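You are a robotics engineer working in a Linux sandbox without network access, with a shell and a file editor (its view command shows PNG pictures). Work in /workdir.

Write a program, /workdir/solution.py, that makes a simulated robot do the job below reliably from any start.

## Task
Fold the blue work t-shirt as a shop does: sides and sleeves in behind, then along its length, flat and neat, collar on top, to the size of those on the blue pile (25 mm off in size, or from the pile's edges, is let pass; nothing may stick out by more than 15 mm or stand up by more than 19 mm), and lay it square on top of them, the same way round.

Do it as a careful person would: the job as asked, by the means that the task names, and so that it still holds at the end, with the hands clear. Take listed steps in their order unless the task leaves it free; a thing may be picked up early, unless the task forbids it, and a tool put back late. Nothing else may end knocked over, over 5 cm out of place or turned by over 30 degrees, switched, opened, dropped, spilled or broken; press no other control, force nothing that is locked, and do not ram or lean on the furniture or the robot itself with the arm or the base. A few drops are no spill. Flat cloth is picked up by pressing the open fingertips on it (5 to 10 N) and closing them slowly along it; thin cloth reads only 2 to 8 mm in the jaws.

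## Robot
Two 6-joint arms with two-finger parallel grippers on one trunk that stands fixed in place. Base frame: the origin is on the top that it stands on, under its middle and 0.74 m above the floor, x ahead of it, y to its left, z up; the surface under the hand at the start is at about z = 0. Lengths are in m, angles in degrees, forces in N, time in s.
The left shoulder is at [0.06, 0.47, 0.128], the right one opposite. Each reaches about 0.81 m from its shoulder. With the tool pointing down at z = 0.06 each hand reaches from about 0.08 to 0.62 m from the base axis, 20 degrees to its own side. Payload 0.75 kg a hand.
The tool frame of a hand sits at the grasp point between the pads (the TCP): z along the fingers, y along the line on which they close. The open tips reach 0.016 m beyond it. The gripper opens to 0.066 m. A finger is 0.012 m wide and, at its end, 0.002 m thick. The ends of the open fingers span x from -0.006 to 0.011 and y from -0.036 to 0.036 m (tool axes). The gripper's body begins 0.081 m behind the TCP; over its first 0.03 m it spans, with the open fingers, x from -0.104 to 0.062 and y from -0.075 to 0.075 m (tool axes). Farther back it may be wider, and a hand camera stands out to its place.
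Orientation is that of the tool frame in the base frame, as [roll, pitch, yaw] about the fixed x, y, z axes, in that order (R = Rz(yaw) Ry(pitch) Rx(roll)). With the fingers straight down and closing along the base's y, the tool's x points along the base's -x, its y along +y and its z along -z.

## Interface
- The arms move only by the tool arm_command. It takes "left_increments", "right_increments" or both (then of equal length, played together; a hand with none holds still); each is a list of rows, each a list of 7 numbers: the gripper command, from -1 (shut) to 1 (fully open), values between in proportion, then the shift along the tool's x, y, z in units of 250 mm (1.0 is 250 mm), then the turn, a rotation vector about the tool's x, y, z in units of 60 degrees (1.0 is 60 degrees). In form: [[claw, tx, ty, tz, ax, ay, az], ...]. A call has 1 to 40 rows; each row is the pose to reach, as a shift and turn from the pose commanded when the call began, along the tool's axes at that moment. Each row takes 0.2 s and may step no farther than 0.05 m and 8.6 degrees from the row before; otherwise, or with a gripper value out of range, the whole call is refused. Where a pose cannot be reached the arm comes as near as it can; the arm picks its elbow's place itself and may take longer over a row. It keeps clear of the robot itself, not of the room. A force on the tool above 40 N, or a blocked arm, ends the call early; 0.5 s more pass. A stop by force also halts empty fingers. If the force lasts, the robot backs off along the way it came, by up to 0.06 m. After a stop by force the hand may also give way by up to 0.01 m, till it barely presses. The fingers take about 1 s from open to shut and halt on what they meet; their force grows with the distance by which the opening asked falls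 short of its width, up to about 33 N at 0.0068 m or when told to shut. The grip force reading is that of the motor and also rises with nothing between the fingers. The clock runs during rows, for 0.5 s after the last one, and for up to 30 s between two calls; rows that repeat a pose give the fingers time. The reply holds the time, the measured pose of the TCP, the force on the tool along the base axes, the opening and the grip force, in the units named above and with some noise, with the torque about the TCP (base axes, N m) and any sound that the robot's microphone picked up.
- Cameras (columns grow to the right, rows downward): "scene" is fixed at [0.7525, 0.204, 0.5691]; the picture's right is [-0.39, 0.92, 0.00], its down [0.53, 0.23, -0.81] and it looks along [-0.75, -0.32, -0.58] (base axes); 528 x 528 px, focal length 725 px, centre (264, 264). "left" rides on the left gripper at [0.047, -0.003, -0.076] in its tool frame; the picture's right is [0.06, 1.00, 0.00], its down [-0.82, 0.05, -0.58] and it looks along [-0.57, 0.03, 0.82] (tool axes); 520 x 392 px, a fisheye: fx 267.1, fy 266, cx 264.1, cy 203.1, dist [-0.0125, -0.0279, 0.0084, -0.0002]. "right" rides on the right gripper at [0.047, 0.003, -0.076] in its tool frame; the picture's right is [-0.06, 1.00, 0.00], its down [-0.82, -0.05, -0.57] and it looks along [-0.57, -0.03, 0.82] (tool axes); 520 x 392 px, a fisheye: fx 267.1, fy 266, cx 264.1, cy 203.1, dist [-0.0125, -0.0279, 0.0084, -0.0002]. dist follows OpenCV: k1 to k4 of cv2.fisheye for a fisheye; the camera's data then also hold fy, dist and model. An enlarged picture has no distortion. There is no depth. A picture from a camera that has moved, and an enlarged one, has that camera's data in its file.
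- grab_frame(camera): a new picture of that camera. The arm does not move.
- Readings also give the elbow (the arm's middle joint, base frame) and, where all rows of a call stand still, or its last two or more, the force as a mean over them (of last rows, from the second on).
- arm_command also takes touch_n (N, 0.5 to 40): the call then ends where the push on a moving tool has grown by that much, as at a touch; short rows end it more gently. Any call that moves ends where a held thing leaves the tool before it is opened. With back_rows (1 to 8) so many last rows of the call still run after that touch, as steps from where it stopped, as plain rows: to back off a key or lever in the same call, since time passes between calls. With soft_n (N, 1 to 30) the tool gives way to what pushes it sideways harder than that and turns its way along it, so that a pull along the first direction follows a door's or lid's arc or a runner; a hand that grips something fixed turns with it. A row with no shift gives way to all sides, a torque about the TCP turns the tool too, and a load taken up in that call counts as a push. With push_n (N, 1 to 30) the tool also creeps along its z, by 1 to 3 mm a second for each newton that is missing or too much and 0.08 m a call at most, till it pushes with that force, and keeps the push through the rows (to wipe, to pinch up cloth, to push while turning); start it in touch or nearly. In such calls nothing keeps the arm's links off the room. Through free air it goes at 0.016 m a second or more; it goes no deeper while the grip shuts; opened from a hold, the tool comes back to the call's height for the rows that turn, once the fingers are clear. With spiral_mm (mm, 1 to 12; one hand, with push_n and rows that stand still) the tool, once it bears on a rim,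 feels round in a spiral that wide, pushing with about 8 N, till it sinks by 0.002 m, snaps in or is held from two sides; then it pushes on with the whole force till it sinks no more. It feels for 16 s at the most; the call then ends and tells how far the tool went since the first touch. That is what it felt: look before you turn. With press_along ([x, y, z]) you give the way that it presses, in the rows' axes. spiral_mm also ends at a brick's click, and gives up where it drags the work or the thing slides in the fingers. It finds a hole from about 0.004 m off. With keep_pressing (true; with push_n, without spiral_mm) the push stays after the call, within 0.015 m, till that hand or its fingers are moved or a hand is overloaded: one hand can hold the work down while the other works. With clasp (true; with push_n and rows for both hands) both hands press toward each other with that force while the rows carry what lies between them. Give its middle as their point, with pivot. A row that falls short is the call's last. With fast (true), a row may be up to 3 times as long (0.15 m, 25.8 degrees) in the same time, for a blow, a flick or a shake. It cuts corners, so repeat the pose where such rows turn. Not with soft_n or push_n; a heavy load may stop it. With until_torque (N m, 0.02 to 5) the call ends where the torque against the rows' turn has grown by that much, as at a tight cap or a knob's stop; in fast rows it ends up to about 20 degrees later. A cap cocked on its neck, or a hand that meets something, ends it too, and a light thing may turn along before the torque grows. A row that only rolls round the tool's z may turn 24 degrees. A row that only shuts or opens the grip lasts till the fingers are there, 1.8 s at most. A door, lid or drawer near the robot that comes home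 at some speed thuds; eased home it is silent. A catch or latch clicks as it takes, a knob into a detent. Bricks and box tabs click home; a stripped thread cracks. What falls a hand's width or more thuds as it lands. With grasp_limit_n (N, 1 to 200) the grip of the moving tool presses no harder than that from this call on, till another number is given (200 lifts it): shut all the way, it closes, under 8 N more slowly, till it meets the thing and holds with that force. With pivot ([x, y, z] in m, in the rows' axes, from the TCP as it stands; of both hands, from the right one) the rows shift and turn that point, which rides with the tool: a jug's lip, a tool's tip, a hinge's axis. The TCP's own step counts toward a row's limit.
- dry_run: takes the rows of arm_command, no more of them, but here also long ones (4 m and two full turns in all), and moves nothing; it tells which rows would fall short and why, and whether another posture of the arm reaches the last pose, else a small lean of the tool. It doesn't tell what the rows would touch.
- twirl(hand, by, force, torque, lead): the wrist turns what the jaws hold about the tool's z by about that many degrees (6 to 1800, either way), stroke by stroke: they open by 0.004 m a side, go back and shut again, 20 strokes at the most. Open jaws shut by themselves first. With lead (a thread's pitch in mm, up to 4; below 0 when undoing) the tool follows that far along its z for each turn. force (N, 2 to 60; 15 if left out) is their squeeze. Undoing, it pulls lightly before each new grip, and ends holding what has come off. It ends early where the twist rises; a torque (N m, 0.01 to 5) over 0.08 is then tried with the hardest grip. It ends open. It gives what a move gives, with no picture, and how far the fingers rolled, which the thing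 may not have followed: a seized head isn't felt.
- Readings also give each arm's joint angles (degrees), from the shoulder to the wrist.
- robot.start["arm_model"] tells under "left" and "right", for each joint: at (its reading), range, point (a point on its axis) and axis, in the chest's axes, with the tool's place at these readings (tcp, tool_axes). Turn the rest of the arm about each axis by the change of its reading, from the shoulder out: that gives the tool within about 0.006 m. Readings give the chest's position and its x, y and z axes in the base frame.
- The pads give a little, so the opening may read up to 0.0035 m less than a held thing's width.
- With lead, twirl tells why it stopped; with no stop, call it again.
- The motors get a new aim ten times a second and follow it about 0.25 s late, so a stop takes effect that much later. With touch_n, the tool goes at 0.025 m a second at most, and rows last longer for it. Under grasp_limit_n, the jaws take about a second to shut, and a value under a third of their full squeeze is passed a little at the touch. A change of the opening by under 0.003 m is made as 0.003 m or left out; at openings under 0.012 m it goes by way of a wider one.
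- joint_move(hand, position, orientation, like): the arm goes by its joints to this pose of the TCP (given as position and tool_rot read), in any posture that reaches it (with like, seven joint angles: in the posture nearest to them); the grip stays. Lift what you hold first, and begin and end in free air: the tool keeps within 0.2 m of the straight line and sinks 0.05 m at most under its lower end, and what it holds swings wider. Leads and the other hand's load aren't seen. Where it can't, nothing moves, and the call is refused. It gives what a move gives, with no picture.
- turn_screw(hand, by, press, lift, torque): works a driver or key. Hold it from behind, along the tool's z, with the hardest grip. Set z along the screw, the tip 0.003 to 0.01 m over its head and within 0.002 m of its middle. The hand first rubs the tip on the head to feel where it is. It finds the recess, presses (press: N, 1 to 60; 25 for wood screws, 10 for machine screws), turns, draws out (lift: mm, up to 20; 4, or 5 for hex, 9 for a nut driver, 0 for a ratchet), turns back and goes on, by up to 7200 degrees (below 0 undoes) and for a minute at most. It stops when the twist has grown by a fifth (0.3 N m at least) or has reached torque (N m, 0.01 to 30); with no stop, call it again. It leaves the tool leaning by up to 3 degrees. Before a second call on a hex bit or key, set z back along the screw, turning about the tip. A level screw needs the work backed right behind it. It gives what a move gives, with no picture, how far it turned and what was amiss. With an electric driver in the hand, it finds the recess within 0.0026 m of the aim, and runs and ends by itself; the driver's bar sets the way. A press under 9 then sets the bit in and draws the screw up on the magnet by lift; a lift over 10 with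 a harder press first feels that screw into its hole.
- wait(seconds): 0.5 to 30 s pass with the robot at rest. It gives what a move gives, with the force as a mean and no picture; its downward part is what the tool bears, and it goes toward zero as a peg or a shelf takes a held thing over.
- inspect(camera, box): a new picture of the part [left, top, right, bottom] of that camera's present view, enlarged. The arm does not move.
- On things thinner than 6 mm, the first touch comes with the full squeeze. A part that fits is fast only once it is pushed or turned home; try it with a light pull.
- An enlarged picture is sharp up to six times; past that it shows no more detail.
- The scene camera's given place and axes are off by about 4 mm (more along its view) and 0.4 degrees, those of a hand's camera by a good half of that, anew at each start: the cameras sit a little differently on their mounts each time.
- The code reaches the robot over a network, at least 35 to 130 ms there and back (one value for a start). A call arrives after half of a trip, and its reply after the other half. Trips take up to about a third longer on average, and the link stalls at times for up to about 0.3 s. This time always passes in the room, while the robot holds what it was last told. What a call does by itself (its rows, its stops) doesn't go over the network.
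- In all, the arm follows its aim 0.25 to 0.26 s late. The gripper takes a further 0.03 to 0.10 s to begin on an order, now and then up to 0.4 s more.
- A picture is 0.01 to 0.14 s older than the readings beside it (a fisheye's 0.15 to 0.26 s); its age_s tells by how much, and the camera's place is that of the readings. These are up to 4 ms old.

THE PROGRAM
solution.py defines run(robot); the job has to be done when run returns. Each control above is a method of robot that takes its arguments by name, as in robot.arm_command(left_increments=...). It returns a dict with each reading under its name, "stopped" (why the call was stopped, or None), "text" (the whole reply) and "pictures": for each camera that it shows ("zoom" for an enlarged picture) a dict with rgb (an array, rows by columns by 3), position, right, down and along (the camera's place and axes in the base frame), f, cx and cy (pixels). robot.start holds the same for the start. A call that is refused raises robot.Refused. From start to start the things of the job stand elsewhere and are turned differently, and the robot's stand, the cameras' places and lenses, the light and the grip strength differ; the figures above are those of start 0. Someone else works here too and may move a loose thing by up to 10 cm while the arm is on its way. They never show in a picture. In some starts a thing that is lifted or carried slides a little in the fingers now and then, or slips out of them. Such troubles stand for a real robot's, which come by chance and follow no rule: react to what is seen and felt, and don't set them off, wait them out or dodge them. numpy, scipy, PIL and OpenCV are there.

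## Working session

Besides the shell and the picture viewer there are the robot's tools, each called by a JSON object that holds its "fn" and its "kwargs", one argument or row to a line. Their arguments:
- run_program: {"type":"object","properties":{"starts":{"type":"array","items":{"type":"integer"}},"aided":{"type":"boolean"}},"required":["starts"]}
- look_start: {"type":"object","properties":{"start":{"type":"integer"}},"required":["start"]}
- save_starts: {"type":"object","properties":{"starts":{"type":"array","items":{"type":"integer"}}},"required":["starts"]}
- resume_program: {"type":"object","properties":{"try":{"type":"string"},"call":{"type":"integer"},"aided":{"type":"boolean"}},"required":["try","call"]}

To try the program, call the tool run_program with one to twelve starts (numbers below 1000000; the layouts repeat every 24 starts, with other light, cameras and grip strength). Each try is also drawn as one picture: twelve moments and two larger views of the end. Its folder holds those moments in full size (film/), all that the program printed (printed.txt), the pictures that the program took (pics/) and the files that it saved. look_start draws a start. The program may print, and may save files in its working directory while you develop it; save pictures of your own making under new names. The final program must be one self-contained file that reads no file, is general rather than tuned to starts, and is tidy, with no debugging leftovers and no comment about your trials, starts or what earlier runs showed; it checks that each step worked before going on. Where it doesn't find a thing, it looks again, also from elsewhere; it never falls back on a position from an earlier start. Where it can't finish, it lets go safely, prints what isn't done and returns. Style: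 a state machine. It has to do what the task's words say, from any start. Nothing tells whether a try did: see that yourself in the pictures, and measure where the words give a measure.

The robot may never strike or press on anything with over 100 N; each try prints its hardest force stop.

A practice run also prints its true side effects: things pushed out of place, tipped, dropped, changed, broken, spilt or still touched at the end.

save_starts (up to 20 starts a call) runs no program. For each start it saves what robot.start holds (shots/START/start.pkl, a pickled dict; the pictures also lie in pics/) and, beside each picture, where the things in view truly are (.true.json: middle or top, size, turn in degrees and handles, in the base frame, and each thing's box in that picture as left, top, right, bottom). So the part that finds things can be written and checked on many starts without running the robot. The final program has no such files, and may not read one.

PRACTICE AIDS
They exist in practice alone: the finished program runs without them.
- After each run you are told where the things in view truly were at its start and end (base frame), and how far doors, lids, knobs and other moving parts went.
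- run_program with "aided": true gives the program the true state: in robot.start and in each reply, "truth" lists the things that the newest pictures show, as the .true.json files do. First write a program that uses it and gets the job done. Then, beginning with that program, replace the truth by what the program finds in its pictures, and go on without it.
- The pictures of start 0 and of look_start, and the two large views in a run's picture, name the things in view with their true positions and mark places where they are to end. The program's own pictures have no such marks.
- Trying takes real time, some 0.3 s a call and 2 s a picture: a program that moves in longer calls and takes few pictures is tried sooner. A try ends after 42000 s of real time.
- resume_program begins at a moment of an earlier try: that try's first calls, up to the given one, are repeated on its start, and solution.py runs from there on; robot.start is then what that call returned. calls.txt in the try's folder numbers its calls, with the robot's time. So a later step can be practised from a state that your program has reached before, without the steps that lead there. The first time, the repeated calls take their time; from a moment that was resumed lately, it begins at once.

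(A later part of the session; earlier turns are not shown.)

```bash
cd /workdir; cat dev/find.py
```

```text
from core import *


# ----------------------------------------------------------------- finding

class Failed(Exception):
    """A step did not work."""


class Outline:
    """A closed outline, counter-clockwise and with evenly spaced points."""

    SPACING = 0.002

    def __init__(self, grid, mask):
        self.grid, self.mask = grid, mask
        contour = max(cv2.findContours(mask.astype(np.uint8), cv2.RETR_EXTERNAL, cv2.CHAIN_APPROX_NONE)[0], key=len)
        points = gaussian_filter1d(grid.to_world(contour[:, 0]), 1.5, axis=0, mode="wrap")
        if cv2.contourArea(points.astype(np.float32), True) < 0:
            points = points[::-1]
        run = np.r_[0, np.cumsum(np.linalg.norm(np.diff(points, axis=0), axis=1))]
        self.points = np.column_stack([np.interp(np.arange(0, run[-1], self.SPACING), run, part) for part in points.T])
        self.cells = grid.xy[mask]

    def turning(self, reach):
        """By how many degrees the outline turns at each point; corners are above zero, notches below."""
        steps = int(reach / self.SPACING)
        before = self.points - np.roll(self.points, steps, 0)
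        return wrap(heading(np.roll(before, -steps, 0).T) - heading(before.T))

    def corners(self, least, reach=0.024):
        turning = self.turning(reach)
        peaks = turning == maximum_filter1d(turning, int(reach / self.SPACING) * 2 + 1, mode="wrap")
        return np.flatnonzero(peaks & (turning > least))

    def cloth_round(self, point, radius):
        return self.cells[np.linalg.norm(self.cells - point, axis=1) < radius]

    def inward(self, point, radius=0.04):
        return unit(self.cloth_round(point, radius).mean(0) - point)

    def bay(self):
        """The index of the deepest point of the largest hollow, and those of the ends of its mouth."""
        pixels = np.rint(self.points * 1e4).astype(np.int32)
        hull = np.sort(cv2.convexHull(pixels, returnPoints=False).ravel())
        best = 0, 0, 0, 0
        for first, last in zip(hull, np.r_[hull[1:], hull[0] + len(pixels)]):
            span = np.arange(first, last + 1) % len(pixels)
            inward = direction(heading(self.points[span[-1]] - self.points[first]) + 90)
            depth = (self.points[span] - self.points[first]) @ inward
            best = max(best, (depth.max(), span[depth.argmax()], first, span[-1]))
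        return best[1:]


def patches(mask, least_cells):
    """The connected parts of a mask without their holes, the largest first."""
    contours = cv2.findContours(mask.astype(np.uint8), cv2.RETR_EXTERNAL, cv2.CHAIN_APPROX_NONE)[0]
    return [cv2.drawContours(np.zeros(mask.shape, np.uint8), [contour], -1, 1, -1) > 0
            for contour in sorted(contours, key=cv2.contourArea, reverse=True)
            if cv2.contourArea(contour) >= least_cells]


class Box:
    """A rectangle on the table; its heading runs along its length, from the collar to the fold."""

    def __init__(self, centre, heading, length, width):
        self.centre, self.heading, self.length, self.width = np.array(centre, float), heading, length, width

    def axes(self):
        return rot_z(self.heading)[:2, :2]

    def point(self, along, left):
        return self.centre + self.axes() @ [along, left]

    def own(self, xy):
        return (xy - self.centre) @ self.axes()

    def gap(self, xy):
        """How far points lie outside; below zero they are inside."""
        return (np.abs(self.own(xy)) - [self.length / 2, self.width / 2]).max(-1)

    def corners(self):
        return np.array([self.point(i * self.length / 2, j * self.width / 2) for i in (-1, 1) for j in (-1, 1)])

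    def moved(self, centre, heading):
        return Box(centre, heading, self.length, self.width)


def reach_of_cloth(chart, mask, starts, way, span):
    """How far the cloth goes from each start in one direction; nan where its edge is not seen."""
    steps = np.arange(0, span, 0.001)
    rays = starts[:, None] + steps[:, None] * way
    first = chart.grid.sample(mask, rays).argmin(1)
    beyond = starts + (steps[first] + 0.004)[:, None] * way
    return np.where((first > 0) & chart.grid.sample(chart.seen, beyond), steps[first] - 0.0005, np.nan)


def edge_offsets(chart, mask, box, side, slack=0.035):
    """Along one side of a box, given as its outward normal: the places, and the cloth's edge from the centre."""
    normal, tangent = np.array(side), np.array([-side[1], side[0]])
    half = np.array([box.length, box.width]) / 2
    places = np.linspace(-0.75, 0.75, 41) * abs(half @ tangent)
    depth = abs(half @ normal) - slack
    starts = box.centre + (places[:, None] * tangent + depth * normal) @ box.axes().T
    offsets = depth + reach_of_cloth(chart, mask, starts, box.axes() @ normal, 2 * slack)
    return places[~np.isnan(offsets)], offsets[~np.isnan(offsets)]


FOLD, COLLAR, LEFT_SIDE, RIGHT_SIDE = (1, 0), (-1, 0), (0, 1), (0, -1)


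def fit_box(chart, mask, box, resize):
    """Settles a box on the edges of a folded shirt that are in view; None if they are too few."""
    for slack in (0.04, 0.025, 0.02):
        edges = {side: edge_offsets(chart, mask, box, side, slack) for side in (FOLD, LEFT_SIDE, RIGHT_SIDE)}
        edges = {side: edge for side, edge in edges.items() if len(edge[0]) >= 14}
        if FOLD not in edges or len(edges) < (3 if resize else 2):
            return None
        slopes = [np.median((offsets[len(places) // 2:][:len(places) // 2] - offsets[:len(places) // 2])
                            / (places[len(places) // 2:][:len(places) // 2] - places[:len(places) // 2]))
                  for places, offsets in edges.values()]
        slope = np.average(slopes, weights=[np.ptp(places) ** 2 for places, _ in edges.values()])
        far = {side: np.median(offsets - slope * places) for side, (places, offsets) in edges.items()}
        length, width = box.length, box.width
        if resize:
            collar = edge_offsets(chart, mask, box, COLLAR, 0.05)[1]
            if len(collar) < 14:
                return None
            length, width = far[FOLD] + np.percentile(collar, 92), far[LEFT_SIDE] + far[RIGHT_SIDE]
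        left = np.mean([side[1] * (far[side] - width / 2) for side in far if side != FOLD])
        box = Box(box.point(far[FOLD] - length / 2, left), box.heading - np.degrees(slope), length, width)
    return box


def filled(mask):
    return np.any([np.zeros_like(mask)] + patches(mask, 500), axis=0)


def discover_pile(chart):
    """The pile is the broadest patch of cloth; of its two ends the collar's is the uneven one."""
    mask = filled(chart.cloth())
    depth = cv2.distanceTransform(mask.astype(np.uint8), cv2.DIST_L2, 5)
    if depth.max() * chart.grid.cell < 0.1:
        return None
    spine = patches(depth > 0.8 * depth.max(), 1)[0]
    corners = cv2.boxPoints(cv2.minAreaRect(chart.grid.xy[spine].astype(np.float32)))
    across, along = sorted((corners[1] - corners[0], corners[2] - corners[1]), key=norm)
    rim = 1.6 * depth.max() * chart.grid.cell
    box = Box(corners.mean(0), heading(along), norm(along) + rim, norm(across) + rim)
    ends = [edge_offsets(chart, mask, box, side, 0.05) for side in (FOLD, COLLAR)]
    if min(len(places) for places, _ in ends) < 14:
        return None
    uneven = [np.std(offsets - np.polyval(np.polyfit(places, offsets, 1), places)) for places, offsets in ends]
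    return fit_box(chart, mask, box.moved(box.centre, wrap(box.heading + 180 * (uneven[0] > uneven[1]))), True)


def track_box(chart, box, shift=0.12, turn=24):
    """Finds a known folded shirt again near where it is expected."""
    mask = filled(chart.cloth())
    worth = np.where(mask, 1.0, np.where(chart.seen, -1.0, 0.0))
    ring = [(i, j) for i in np.linspace(-1, 1, 13) for j in np.linspace(-1, 1, 9) if max(i, abs(j)) == 1 and i > -0.8]
    half = np.array([box.length, box.width]) / 2
    steps = np.arange(-shift, shift + 0.001, 0.008)
    shifts = np.stack(np.meshgrid(steps, steps), -1).reshape(-1, 1, 2)
    best = -np.inf, None
    for change in np.arange(-turn, turn + 1, 3):
        trial = box.moved(box.centre, box.heading + change)
        inner, outer = (chart.grid.sample(worth, box.centre + shifts + (ring * (half + rim)) @ trial.axes().T).mean(1)
                        for rim in (-0.012, 0.012))
        score = 2 * inner - outer - 0.5 * np.linalg.norm(shifts[:, 0], axis=1) - 0.001 * abs(change)
        if score.max() > best[0]:
            best = score.max(), trial.moved(box.centre + shifts[score.argmax(), 0], trial.heading)
    return fit_box(chart, mask, best[1], False) if best[0] > 1.8 else None


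def right_end_of_table(chart):
    """Going right from the middle, the y at which the light table top ends."""
    x, y = chart.grid.xy[:, 0, 0], chart.grid.xy[0, :, 1]
    ended = (chart.dark | ~chart.seen)[(x > 0.25) & (x < 0.55)].mean(0) > 0.6
    return y[ended & (y < -0.3)].max(initial=y[0])


def loose_shirt(chart, pile, agreement=0.7):
    """The outline of the largest patch of cloth beside the pile, if all of it is in view."""
    found = patches(grow(shrink(chart.cloth(agreement) & (pile.gap(chart.grid.xy) > 0.014), 3), 3), 5000)
    return Outline(chart.grid, found[0]) if found else None


def ends_of_heap(heap):
    """The shoulder and the hem corner of one side of a shirt that was dropped in a curved heap.

    The shoulder is the tip of the narrow end. From there round the inside of the curve, the hem
    corner is the first corner of the broad end.
    """
    deepest, *mouth = heap.bay()
    narrow = min(mouth, key=lambda end: len(heap.cloth_round(heap.points[end], 0.16)))
    way = 1 if narrow == mouth[0] else -1
    count, corners = len(heap.points), heap.corners(50)
    if not len(corners):
        return None
    shoulder = min(corners, key=lambda corner: norm(heap.points[corner] - heap.points[narrow]))
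    hem = min(corners, key=lambda corner: way * (corner - deepest) % count)
    return (heap.points[shoulder], heap.points[hem]) if shoulder != hem else None


def nearest_corner(outline, point, within):
    corners = outline.points[outline.corners(45)]
    distances = np.linalg.norm(corners - point, axis=1)
    return corners[distances.argmin()] if (distances < within).any() else None


class FlatShirt:
    """A shirt that lies face up across the table, hem to the left, with its far half spread."""

    def __init__(self, outline):
        self.outline, points = outline, outline.points
        self.corner = int((points @ direction(45)).argmax())
        hem = self.walk(self.corner, 0.02, 0.2)
        self.down = direction(heading(hem[-1] - hem[0]) - 90)
        self.hem_bow = np.ptp(hem @ self.down)
        side = np.roll(np.arange(len(points)), -self.corner - 1)[::-1]
        from_hem = (points[self.corner] - points) @ self.down
        peaks = side[(from_hem == maximum_filter1d(from_hem, 31, mode="wrap"))[side]
                     & (outline.turning(0.02)[side] > 20)
                     & (np.linalg.norm(points[side] - points[self.corner], axis=1) > 0.92 * NECK_TO_CORNER)]
        self.neck = int(peaks[0]) if len(peaks) else None

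    def walk(self, start, first, last):
        """The outline's points between two distances from one of them, counter-clockwise."""
        steps = np.arange(round(first / Outline.SPACING), round(last / Outline.SPACING) + 1)
        return self.outline.points[(start + steps) % len(self.outline.points)]

    def is_spread(self):
        return (self.neck is not None and self.hem_bow < 0.025 and abs(heading(self.down) - 90) < 30
                and norm(self.outline.points[self.neck] - self.outline.points[self.corner]) < 1.06 * NECK_TO_CORNER)

    def fold_line(self, width):
        """Where the far side's fold meets the shoulder and the hem."""
        shoulder = self.walk(self.neck, 0, 1.1 * (width / 2 - NECK_WIDTH / 2))[-1]
        return shoulder, self.walk(self.corner, 0, HEM_WIDTH / 2 - width / 2)[-1]


def find_strip(chart, pile):
    """The part beside the pile of a shirt with its sides folded in, as a box that starts at the collar."""
    outline = loose_shirt(chart, pile)
    if outline is None:
        return None
    top = outline.points[:, 1].min()
    levels = np.linspace(top + 0.07, min(top + 0.42, pile.corners()[:, 1].min() - 0.03), 40)
    middle = np.column_stack([np.full(40, np.median(outline.cells[:, 0])), levels])
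    far, near = (reach_of_cloth(chart, outline.mask, middle, [way, 0], 0.25) for way in (1, -1))
    seen = ~np.isnan(far + near)
    if seen.sum() < 30:
        return None
    line = np.polyfit(levels[seen], (middle[:, 0] + (far - near) / 2)[seen], 1)
    down, origin = unit([line[0], 1]), np.array([np.polyval(line, top), top])
    along = (outline.points - origin) @ down
    return Box(origin + down * (along.min() + pile.length / 2), heading(down), pile.length,
               float(np.median((far + near)[seen]) * down[1]))
```

```bash
cd /workdir; cat dev/motion.py
```

```text
from find import *


# ------------------------------------------------------------------ motion

def claw_for(opening):
    return float(np.clip(opening / 0.033 - 1, -1, 1))


class Push:
    """One push that takes a flat box toward a goal: the side, the place on it and where the box ends."""

    GYRATION = 0.03

    def __init__(self, box, goal, keep_from, share):
        self.box = box
        error, half = box.own(goal.centre), np.array([box.length, box.width]) / 2
        self.side = min((FOLD, COLLAR, LEFT_SIDE, RIGHT_SIDE), key=lambda side: error @ side)
        inward = -np.array(self.side)
        tangent = np.array([-inward[1], inward[0]])
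        slant = np.clip(wrap(heading(error) - heading(inward)), -25, 25)
        way = direction(heading(inward) + slant)
        length = np.clip(error @ way, 0.015, 0.19 * share)
        depth, room = abs(half @ inward), (abs(half @ tangent) - 0.055) * share
        offsets = np.linspace(-room, room, 41)
        contacts = offsets[:, None] * tangent - (depth + 0.008) * inward
        arms = -(offsets + depth * np.tan(np.radians(slant))) * np.cos(np.radians(slant))
        turns = np.degrees(arms * length / self.GYRATION)
        cramped = np.linalg.norm(box.centre + contacts @ box.axes().T - keep_from, axis=1) < 0.23
        best = (np.abs(turns - wrap(goal.heading - box.heading)) + 100 * cramped).argmin()
        self.offset, self.contact, self.inward = offsets[best], contacts[best], inward
        self.end = box.moved(box.point(*(way * length)), box.heading + turns[best])

    def path(self):
        """Places and headings of the finger tips, from just outside the box on."""
        return [(box.point(*(self.contact - before * self.inward)), box.heading + heading(self.inward))
                for box, before in ((self.box, 0.022), (self.box, 0), (self.end, 0))]


class Hands:
    """Moves the hands through true poses, and takes their pictures."""

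    STEP, TURN = 0.048, 8.4
    PARKED = np.array([0.32, 0.42, 0.3])

    def __init__(self, robot):
        self.robot, self.reading = robot, robot.start
        self.arm = {hand: Arm(hand, robot.start) for hand in HANDS}
        self.aim = {hand: self._read(hand) for hand in HANDS}
        for hand, (place, axes) in self.aim.items():
            if np.abs(axes - tool(0)).max() < 0.025:  # a hand that is told to point down sags a little
                self.aim[hand] = place, tool(0)
        self.claw = {hand: claw_for(self.opening(hand)) for hand in HANDS}

    def _read(self, hand):
        turn = Rotation.from_euler("xyz", self.reading[hand + "_tool_rot"], degrees=True)
        return np.array(self.reading[hand + "_position"]), turn.as_matrix()

    def pose(self, hand):
        arm = self.arm[hand]
        return arm.corrected(arm.joints(self.reading), *self._read(hand))

    def tip(self, hand):
        place, axes = self.pose(hand)
        return place + tip_offset(axes)

    def lag(self, hand):
        """How far the tool rests from its command."""
        return self._read(hand)[0] - self.aim[hand][0]

    def opening(self, hand):
        return self.reading[hand + "_gripper_width"]

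    def look(self, hand):
        reply = self.robot.grab_frame(camera=hand)
        return View(self.arm[hand], reply["pictures"][hand], self.reading)

    def move(self, *stops, step=STEP, rest=0, openings=None):
        """Each stop maps hands to (place of the tips, axes). Returns why it ended early, or None."""
        for hand, opening in (openings or {}).items():
            self.claw[hand] = claw_for(opening)
        hands = [hand for hand in HANDS if any(hand in stop for stop in stops)]
        here, rows = {hand: self.aim[hand] for hand in hands}, []
        for stop in stops:
            there = dict(here)
            for hand, (tip, axes) in stop.items():
                there[hand] = self.arm[hand].motor_pose(tip - tip_offset(axes), axes)
            rows += self._between(here, there, step)
            here = there
        return self._play(rows + [here] * rest)

    def grip(self, openings):
        for hand, opening in openings.items():
            self.claw[hand] = claw_for(opening)
        return self._play([{hand: self.aim[hand] for hand in openings}])

    def holds(self, hand):
        return self.claw[hand] < -0.95 and self.opening(hand) > 0.0012

    def park(self, *hands):
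        self.move({hand: (self.PARKED * [1, -self.arm[hand].sign, 1], tool(0)) for hand in hands})

    def make_way(self, hand, places):
        """Parks the other hand if it is near any of the places."""
        other = LEFT if hand == RIGHT else RIGHT
        if min(self.arm[hand].sign * (self.tip(other)[1] - place[1]) for place in places) < 0.3:
            self.park(other)

    def rise(self, *hands, by=0.12):
        self.move({hand: self.arm[hand].reaching(self.tip(hand) + [0, 0, by], heading(self.pose(hand)[1][:, 1]) - 90)
                   for hand in hands})

    def let_go(self):
        holding = [hand for hand in HANDS if self.holds(hand)]
        if holding:
            self.grip(dict.fromkeys(holding, OPEN))
        self.rise(*HANDS)

    def hover(self, spots, floor, opening):
        """Brings the tips over their spots, each (xy, axes); returns how far they rest from there."""
        self.move(*({hand: (at(xy, floor + height), axes) for hand, (xy, axes) in spots.items()}
                    for height in (0.11, 0.07, 0.025)), openings=dict.fromkeys(spots, opening))
        return {hand: self.tip(hand) - at(xy, floor + 0.025) for hand, (xy, _) in spots.items()}

    def give(self, hand, xy, force):
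        """How far below a surface the tips must be sent to press on it with a force."""
        return force * max(self.arm[hand].radius(xy) ** 2 / 350, 0.0003) - 0.002

    def pinch(self, grips, floor=0.0, opening=0.045, force=8):
        """Presses the open tips on the cloth and shuts them; lets go again unless all hands hold."""
        off = self.hover(grips, floor, opening)
        self.move({hand: (at(xy, floor - self.give(hand, xy, force)) - off[hand], axes)
                   for hand, (xy, axes) in grips.items()}, step=0.02)
        self.grip(dict.fromkeys(grips, 0))
        if all(self.holds(hand) for hand in grips):
            return True
        self.grip(dict.fromkeys(grips, 0.03))
        self.rise(*grips, by=0.2)
        return False

    def carry(self, *stops, **how):
        stopped = self.move(*stops, **how)
        if stopped or not all(self.holds(hand) for hand in stops[0]):
            raise Failed(f"the shirt was lost from a hand ({stopped})")

    def slide(self, hand, start, end):
        """Presses on cloth and slides it over the table."""
        axes = self.arm[hand].reaching(at(max(start, end, key=self.arm[hand].radius), 0), spare=26)[1]
        off = self.hover({hand: (start, axes)}, 0.006, 0.04)[hand]
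        self.move(*({hand: (at(xy, 0.006 - self.give(hand, xy, 5)) - off, axes)} for xy in (start, end)), step=0.02)
        self.move({hand: (at(end, 0.07), axes)})
        self.rise(hand, by=0.18)

    def push(self, box, goal):
        """Pushes a box low on its side with the open finger tips of the hand that reaches it best."""
        for share in (1.0, 0.8, 0.6, 0.4, 0.25):
            push = Push(box, goal, self.arm[LEFT].shoulder[:2], share)
            least = 0 if push.side == LEFT_SIDE else 22
            ways = {hand: [arm.reaching(at(xy, 0.009), yaw, yaw, least) for xy, yaw in push.path()]
                    for hand, arm in self.arm.items()}
            room = {hand: min(self.arm[hand].room(tip + [0, 0, up] - tip_offset(axes), axes)
                              for tip, axes in ways[hand] for up in (0, 0.11)) for hand in HANDS}
            hand = max(HANDS, key=room.get)
            if room[hand] > 4:
                break
        way = ways[hand]
        self.make_way(hand, [tip for tip, _ in way])
        off = self.hover({hand: (way[0][0][:2], way[0][1])}, 0.009, OPEN)[hand]
        self.move(*({hand: (tip - off, axes)} for tip, axes in way), step=0.016, rest=1)
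        tip, axes = way[-1]
        self.move({hand: (tip - at(0.02 * direction(push.path()[-1][1]), -0.005), axes)},
                  {hand: (tip - at(0.02 * direction(push.path()[-1][1]), -0.09), axes)})
        self.rise(hand, by=0.16)
        return push

    def _between(self, here, there, step):
        """Rows along straight lines; a wide swing of a joint goes by way of its middle."""
        joints = {hand: (self.arm[hand].inverse(*here[hand]), self.arm[hand].inverse(*there[hand])) for hand in here}
        if any(np.abs(a - b).max() > 130 or np.trace(here[hand][1].T @ there[hand][1]) < -0.3
               for hand, (a, b) in joints.items()):
            half = {hand: ((here[hand][0] + there[hand][0]) / 2, self.arm[hand].forward((a + b) / 2)[1])
                    for hand, (a, b) in joints.items()}
            return self._straight(here, half, step) + self._straight(half, there, step)
        return self._straight(here, there, step)

    def _straight(self, here, there, step):
        shift = {hand: there[hand][0] - here[hand][0] for hand in here}
        turn = {hand: Rotation.from_matrix(here[hand][1].T @ there[hand][1]).as_rotvec() for hand in here}
        count = int(max(max(norm(shift[hand]) / step, np.degrees(norm(turn[hand])) / self.TURN) for hand in here)) + 1
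        return [{hand: (here[hand][0] + shift[hand] * part,
                        here[hand][1] @ Rotation.from_rotvec(turn[hand] * part).as_matrix()) for hand in here}
                for part in np.arange(1, count + 1) / count]

    def _play(self, rows):
        for first in range(0, len(rows), 40):
            batch, increments = rows[first:first + 40], {}
            for hand in batch[0]:
                place, axes = self.aim[hand]
                increments[hand + "_increments"] = [
                    [self.claw[hand], *(axes.T @ (row[hand][0] - place) / 0.25).tolist(),
                     *(Rotation.from_matrix(axes.T @ row[hand][1]).as_rotvec(degrees=True) / 60).tolist()]
                    for row in batch]
            self.reading = self.robot.arm_command(**increments)
            stopped = self.reading["stopped"]
            self.aim.update({hand: self._read(hand) for hand in batch[0]} if stopped else batch[-1])
            if stopped:
                return stopped
        return None
```

```bash
cd /workdir; cat dev/job.py; cat dev/devtail.py; cat dev/build.py
```

```text
from motion import *


# ----------------------------------------------------------------- looking

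def area(x_range, y_range):
    return Grid(x_range, y_range, 0.025).xy.reshape(-1, 2)


def around(points, margin):
    return area(*zip(np.min(points, 0) - margin, np.max(points, 0) + margin))


class Scout:
    """Looks at parts of the table with the hand cameras."""

    SURVEY = ((0.27, 0.38, 0.33, 20, 0), (0.38, 0.22, 0.27, 75, 0), (0.24, 0.20, 0.32, -15, 0),
              (0.26, 0.22, 0.18, -50, 24), (0.42, 0.18, 0.20, -125, 0), (0.32, 0.23, 0.40, -100, 0),
              (0.44, 0.40, 0.26, -85, 0), (0.48, 0.40, 0.17, -150, 0), (0.32, 0.40, 0.40, -55, 0),
              (0.46, 0.40, 0.24, 100, 0))

    def __init__(self, hands):
        self.hands = hands
        self.y_range = -0.45, 0.45

    def survey(self, higher):
        """Views of the whole table from many postures of both arms."""
        views = []
        for x, y, z, yaw, lean in self.SURVEY:
            self.hands.move({hand: arm.reaching((x, -arm.sign * y, z + higher), -arm.sign * yaw, least=lean)
                             for hand, arm in self.hands.arm.items()}, rest=1, openings=dict.fromkeys(HANDS, OPEN))
            views += [self.hands.look(hand) for hand in HANDS]
        return views

    def scan(self, points, height=0.27):
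        """Views, from as few stands as will do, that show all the points from nearly above."""
        stands = [(hand, at(xy, height), yaw) for hand, arm in self.hands.arm.items()
                  for xy in Grid((0.22, 0.53), (-0.6, 0.61), 0.06).xy.reshape(-1, 2) for yaw in (-90, -45, 0, 45, 90)
                  if self.y_range[0] < xy[1] < self.y_range[1] and xy[1] * arm.sign < 0.1 and arm.radius(xy) > 0.25
                  and arm.room(at(xy, height + 0.016), tool(yaw)) > 11]
        shown = np.array([self._shows(tip, yaw, points) for _, tip, yaw in stands])
        views, unseen = [], shown.any(0)
        while unseen.any():
            effort = [1 + norm(tip - self.hands.tip(hand))
                      + abs(wrap(yaw - heading(-self.hands.pose(hand)[1][:, 0]))) / 300 for hand, tip, yaw in stands]
            best = int(((shown & unseen).sum(1) / effort).argmax())
            hand, tip, yaw = stands[best]
            self.hands.make_way(hand, [tip])
            self.hands.move({hand: (tip, tool(yaw))}, rest=1, openings={hand: OPEN})
            views.append(self.hands.look(hand))
            unseen &= ~shown[best]
        return views

    @staticmethod
    def _shows(tip, yaw, points):
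        ahead, aside = ((points - tip[:2] + 0.047 * direction(yaw)) @ rot_z(yaw)[:2, :2]).T / (tip[2] + 0.07)
        return (ahead > -0.06) & (ahead < 0.44) & (np.abs(aside) < 0.75)

    def find(self, what, finder, points):
        """Runs a finder on views of the points; looks again from other heights and more widely."""
        for height, margin in ((0.27, 0), (0.32, 0.08), (0.22, 0.2)):
            found = finder(self.scan(around(points, margin) if margin else points, height))
            if found is not None:
                return found
        raise Failed(f"{what} was not found")


# --------------------------------------------------------------------- job

class Job:
    """The state machine. Each state does one step, checks it and returns the next state."""

    def __init__(self, robot):
        self.hands = Hands(robot)
        self.arm = self.hands.arm
        self.scout = Scout(self.hands)
        self.pile = self.home = self.table_end = None
        self.shoulder = self.corner = self.heap = self.flat = self.strip = None

    def run(self):
        state, visits = self.survey, {}
        try:
            while state is not None:
                visits[state] = visits.get(state, 0) + 1
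                if visits[state] > 4:
                    raise Failed(f"the step '{state.__name__}' did not work")
                note(self, state.__name__)
                state = state()
        except Failed as failure:
            print("Not done:", failure)
            self.hands.let_go()
        self.hands.park(*HANDS)

    # States

    def survey(self):
        views = []
        for higher in (0.0, 0.03):
            views += self.scout.survey(higher)
            if Calibration(list(self.arm.values()), views).solve() >= 80:
                break
        self.pile = discover_pile(Chart(views, 0.028))
        if self.pile is None:
            return self.survey
        chart = Chart(views, 0.004)
        self.table_end = right_end_of_table(chart)
        self.scout.y_range = self.table_end + 0.12, max(self.pile.centre[1] + 0.05, 0.45)
        if not self.read_heap(chart):
            self.scout.find("the shirt", lambda views: self.read_heap(Chart(views, 0.004)),
                            area((0.15, 0.62), (self.table_end, self.pile.centre[1])))
        note(self, "pile", vars(self.pile), self.table_end)
        return self.slide_heap if self.arm[LEFT].radius(self.corner) > 0.73 else self.spread

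    def slide_heap(self):
        """The right hand slides the heap's broad end to where the left one can reach its corner."""
        way = unit(self.arm[LEFT].shoulder[:2] - self.corner)
        shift = way * (self.arm[LEFT].radius(self.corner) - 0.68)
        start = self.corner + 0.05 * unit(way + self.heap.inward(self.corner))
        self.hands.make_way(RIGHT, [start, start + shift])
        self.hands.slide(RIGHT, start, start + shift)
        self.find_ends(self.shoulder + shift / 4, self.corner + shift)
        return self.slide_heap if self.arm[LEFT].radius(self.corner) > 0.74 else self.spread

    def spread(self):
        """Hangs the shirt from a shoulder and the hem corner below it, and lays it down face up."""
        inward = self.heap.inward(self.shoulder)
        shoulder = self.shoulder + 0.012 * inward
        corner = self.corner + 0.019 * self.heap.inward(self.corner)
        if not self.hands.pinch({LEFT: (corner, self.arm[LEFT].reaching(at(corner, 0), spare=26)[1]),
                                 RIGHT: (shoulder, self.arm[RIGHT].reaching(at(shoulder, 0), heading(-inward))[1])},
                                opening=0.05):
            self.find_ends(self.shoulder, self.corner)
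            return self.spread
        hem_y = max(-0.01, self.table_end + 0.035 + SHOULDER_TO_CORNER)
        top_y = hem_y - SHOULDER_TO_CORNER

        def stop(left, right):
            return {LEFT: self.arm[LEFT].reaching(left), RIGHT: self.arm[RIGHT].reaching(right)}

        self.hands.carry(stop((0.40, (corner[1] + hem_y) / 2, 0.235), (0.43, (shoulder[1] + top_y + 0.06) / 2, 0.235)),
                         stop((0.42, hem_y, 0.525), (0.45, top_y, 0.525)), rest=2)
        note(self, "up")
        self.hands.carry(stop((0.52, hem_y, 0.465), (0.52, top_y, 0.465)),
                         stop((0.40, hem_y, 0.315), (0.42, top_y, 0.315)),
                         stop((0.17, hem_y, 0.065), (0.21, top_y, 0.045)), step=0.04)
        self.hands.grip(dict.fromkeys(HANDS, 0.046))
        self.hands.move(stop((0.18, hem_y + 0.02, 0.15), (0.23, top_y - 0.02, 0.15)),
                        stop((0.25, hem_y + 0.05, 0.27), (0.30, top_y + 0.1, 0.27)))
        self.find_flat(area((0.2, 0.62), (top_y - 0.1, hem_y + 0.05)))
        return self.fetch_pile

    def fetch_pile(self):
        """Pushes the pile to where both hands can reach over it."""
        self.find_pile()
        self.home = self.home or self.pile
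        turn = float(np.clip(self.pile.heading, -6, 0))
        reach = np.ptp(self.pile.moved((0, 0), turn).corners()[:, 1]) / 2
        y = max(0.025, self.flat.outline.points[:, 1].max() + 0.012) + reach
        self.push_pile(self.pile.moved((np.interp(y, (0.17, 0.24), (0.33, 0.31)), y), turn), (0.02, 0.015, 6))
        self.find_flat(around(self.flat.outline.points, 0.03))
        return self.fold_sides

    def fold_sides(self):
        """Hangs the shirt along the far side's fold, then lays it back and forth so the near side goes under."""
        width = self.pile.width + 0.006
        shoulder, hem = self.flat.fold_line(width)
        down = unit(hem - shoulder)
        shoulder, hem, yaw = shoulder + 0.015 * down, hem - 0.015 * down, heading(down)
        note(self, "side", shoulder, hem)
        if not self.hands.pinch({LEFT: (hem, self.arm[LEFT].reaching(at(hem, 0), yaw - 180, yaw - 180, spare=26)[1]),
                                 RIGHT: (shoulder, tool(yaw))}, opening=0.045):
            self.find_flat(around(self.flat.outline.points, 0.03))
            return self.fold_sides
        span = norm((self.hands.tip(LEFT) - self.hands.tip(RIGHT))[:2]) + 0.022
        hem_y, near = 0.225, 0.18

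        def stop(x, z, left_x=0.0, left_z=0.0, y=hem_y, slack=0.0):
            return {LEFT: self.arm[LEFT].reaching((x + left_x, y, z + left_z), -90),
                    RIGHT: self.arm[RIGHT].reaching((x, y - span + slack, z), 90)}

        self.hands.carry(stop(0.46, 0.11, y=hem[1] + 0.01, slack=0.02), stop(0.38, 0.35, y=hem[1] + 0.03, slack=0.01),
                         stop(0.37, 0.52, y=hem[1] + 0.08), stop(0.37, 0.51), rest=2)
        note(self, "hang2")
        self.hands.carry(stop(0.37, 0.475, 0, 0.02), stop(near, width + 0.02, 0.01, 0.015), step=0.03, rest=2)
        self.hands.carry(stop(near + 0.155, 0.165, 0, 0.025), stop(near + 0.3, 0.012, -0.01, 0.04), step=0.03, rest=2)
        self.hands.carry(stop(near + 0.3, 0.012, -0.01, 0.04, hem_y - 0.01, 0.02))
        self.hands.grip(dict.fromkeys(HANDS, 0.03))
        self.hands.move(stop(near + 0.31, 0.12, -0.01, 0.04), stop(near + 0.25, 0.25))
        self.find_strip(area((0.15, 0.55), (hem_y - span - 0.08, self.pile.corners()[:, 1].max() + 0.04)))
        return self.fold_and_lay

    def fold_and_lay(self):
        """Hangs the strip along the fold across it, and lays it on the pile from the collar on."""
        length, half = self.pile.length + 0.015, self.strip.width / 2 - 0.055
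        along, across = length - self.strip.length / 2, self.strip.heading + 90
        near, far = self.strip.point(along, half), self.strip.point(along, -half)
        note(self, "strip", vars(self.strip), vars(self.pile), near, far)
        self.hands.move({LEFT: (at(near + [0, 0.05], 0.14), tool(across - 180, 26, across - 180)),
                         RIGHT: (at(far - [0, 0.1], 0.14), tool(across))})
        if not self.hands.pinch({LEFT: (near, tool(across - 180, 26, across - 180)), RIGHT: (far, tool(across))},
                                floor=0.004, opening=OPEN, force=11):
            self.find_strip(around(np.r_[self.strip.corners(), self.pile.corners()], 0.04))
            return self.fold_and_lay
        half = norm((self.hands.tip(LEFT) - self.hands.tip(RIGHT))[:2]) / 2 + 0.002

        def stop(middle, z, line):
            offset = half * direction(line)
            return {LEFT: self.arm[LEFT].reaching(at(middle + offset, z), line - 180, least=26),
                    RIGHT: self.arm[RIGHT].reaching(at(middle - offset, z), line, above=PILE_HEIGHT)}

        def over_pile(before_fold, z):
            return stop(self.pile.point(self.pile.length / 2 - before_fold, 0), PILE_HEIGHT + z, self.pile.heading + 90)

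        middle = (near + far) / 2
        self.hands.carry(stop(middle, 0.10, across), stop(middle + [-0.02, 0.02], 0.25, across - 5), step=0.04)
        self.hands.carry(stop(np.array([0.28, -0.05]), 0.40, 160), stop(np.array([0.23, -0.02]), 0.42, 90),
                         over_pile(0.32, 0.38), rest=2)
        note(self, "hang3")
        self.hands.carry(over_pile(0.335, 0.355), over_pile(0.33, 0.335), over_pile(0.18, 0.18), step=0.03, rest=2)
        note(self, "half")
        self.hands.carry(over_pile(0.022, 0.02), over_pile(0.017, 0.008), step=0.03, rest=2)
        note(self, "down3")
        self.hands.grip(dict.fromkeys(HANDS, 0.02))
        self.hands.move(over_pile(-0.008, 0.05), over_pile(-0.008, 0.1), step=0.03)
        self.hands.move(over_pile(0.1, 0.23))
        self.hands.park(*HANDS)
        note(self, "laid")
        self.find_pile()
        return self.return_pile

    def return_pile(self):
        turn = np.clip(self.pile.heading, self.home.heading - 6, self.home.heading + 6)
        self.push_pile(self.home.moved(self.home.centre, turn), (0.018, 0.018, 6))
        note(self, "end")
        return None

    # Finding things again

    def read_heap(self, chart):
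        self.heap = loose_shirt(chart, self.pile)
        ends = self.heap and ends_of_heap(self.heap)
        if ends:
            self.shoulder, self.corner = ends
        return ends

    def find_ends(self, shoulder, corner):
        def finder(views):
            heap = loose_shirt(Chart(views, 0.004), self.pile)
            ends = heap and [nearest_corner(heap, point, 0.06) for point in (shoulder, corner)]
            return (heap, *ends) if ends and all(end is not None for end in ends) else None

        points = around(np.r_[self.heap.points, [shoulder, corner]], 0.05)
        self.heap, self.shoulder, self.corner = self.scout.find("the shirt's shoulder or corner", finder, points)

    def find_flat(self, points):
        def finder(views):
            outline = loose_shirt(Chart(views, 0.003), self.pile)
            flat = outline and FlatShirt(outline)
            return flat if flat and flat.is_spread() else None

        self.flat = self.scout.find("a spread shirt", finder, points)

    def find_strip(self, points):
        def finder(views):
            self.pile = track_box(Chart(views, 0.028), self.pile) or self.pile
            return find_strip(Chart(views, 0.005), self.pile)

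        self.strip = self.scout.find("the shirt with its sides folded in", finder, points)

    def find_pile(self):
        self.pile = self.scout.find("the pile", lambda views: track_box(Chart(views, 0.028), self.pile),
                                    around(self.pile.corners(), 0.04))

    def push_pile(self, goal, tolerance):
        for _ in range(7):
            note(self, "push", self.pile.centre, self.pile.heading, goal.centre, goal.heading)
            error = np.r_[goal.centre - self.pile.centre, goal.heading - self.pile.heading]
            if (np.abs(error) < tolerance).all():
                return
            push = self.hands.push(self.pile, goal)
            note(self, "plan", push.side, push.offset, push.end.centre, push.end.heading)
            self.pile = push.end
            self.find_pile()
        raise Failed("the pile could not be pushed into place")


def run(robot):
    Job(robot).run()
import sys; sys.path.insert(0,'/workdir/dev')
from rec import *
def note(job,tag,*a):
    r=job.hands.robot; r.tag=tag.replace('_','')
    log('##',tag,*[{k:np.round(v,3) for k,v in x.items()} if isinstance(x,dict) else np.round(x,3) for x in a])
    if tag in('up','hang2','hang3','half','down3','laid','end','fetch_pile','fold_and_lay','spread','push') and 'fake' not in os.getcwd():
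        r.scene()
        if tag in('push','laid','end'): log('   slabs',*[(r.truth[k]['centre'],r.truth[k]['yaw']) for k in('top','low') if k in r.truth])
    pickle.dump(({k:v for k,v in vars(job).items() if k in('table_end','shoulder','corner')},{k:vars(v) for k,v in vars(job).items() if type(v).__name__=='Box'},job.hands.aim,job.hands.claw,{h:(a.offsets,a.mount) for h,a in job.arm.items()},job.scout.y_range),open(f's{r.n:03d}_{tag}.pk','wb'))
def run(robot):
    robot=Rec(robot); job=Job(robot); robot.hands=job.hands; job.run()
"""python dev/build.py [dev] -> solution.py"""
import re,sys
dev=len(sys.argv)>1
parts=[open(f'/workdir/dev/{n}.py').read() for n in('core','find','motion','job')]
s=parts[0]+''.join('\n\n'+re.sub(r'^from \w+ import \*\n+','',p) for p in parts[1:])
if dev: s+='\n\n'+open('/workdir/dev/devtail.py').read()
else: s=re.sub(r'^ *note\(self.*\n','',s,flags=re.M)
open('/workdir/solution.py','w').write(s); print(len(s.split('\n')),'lines')
```

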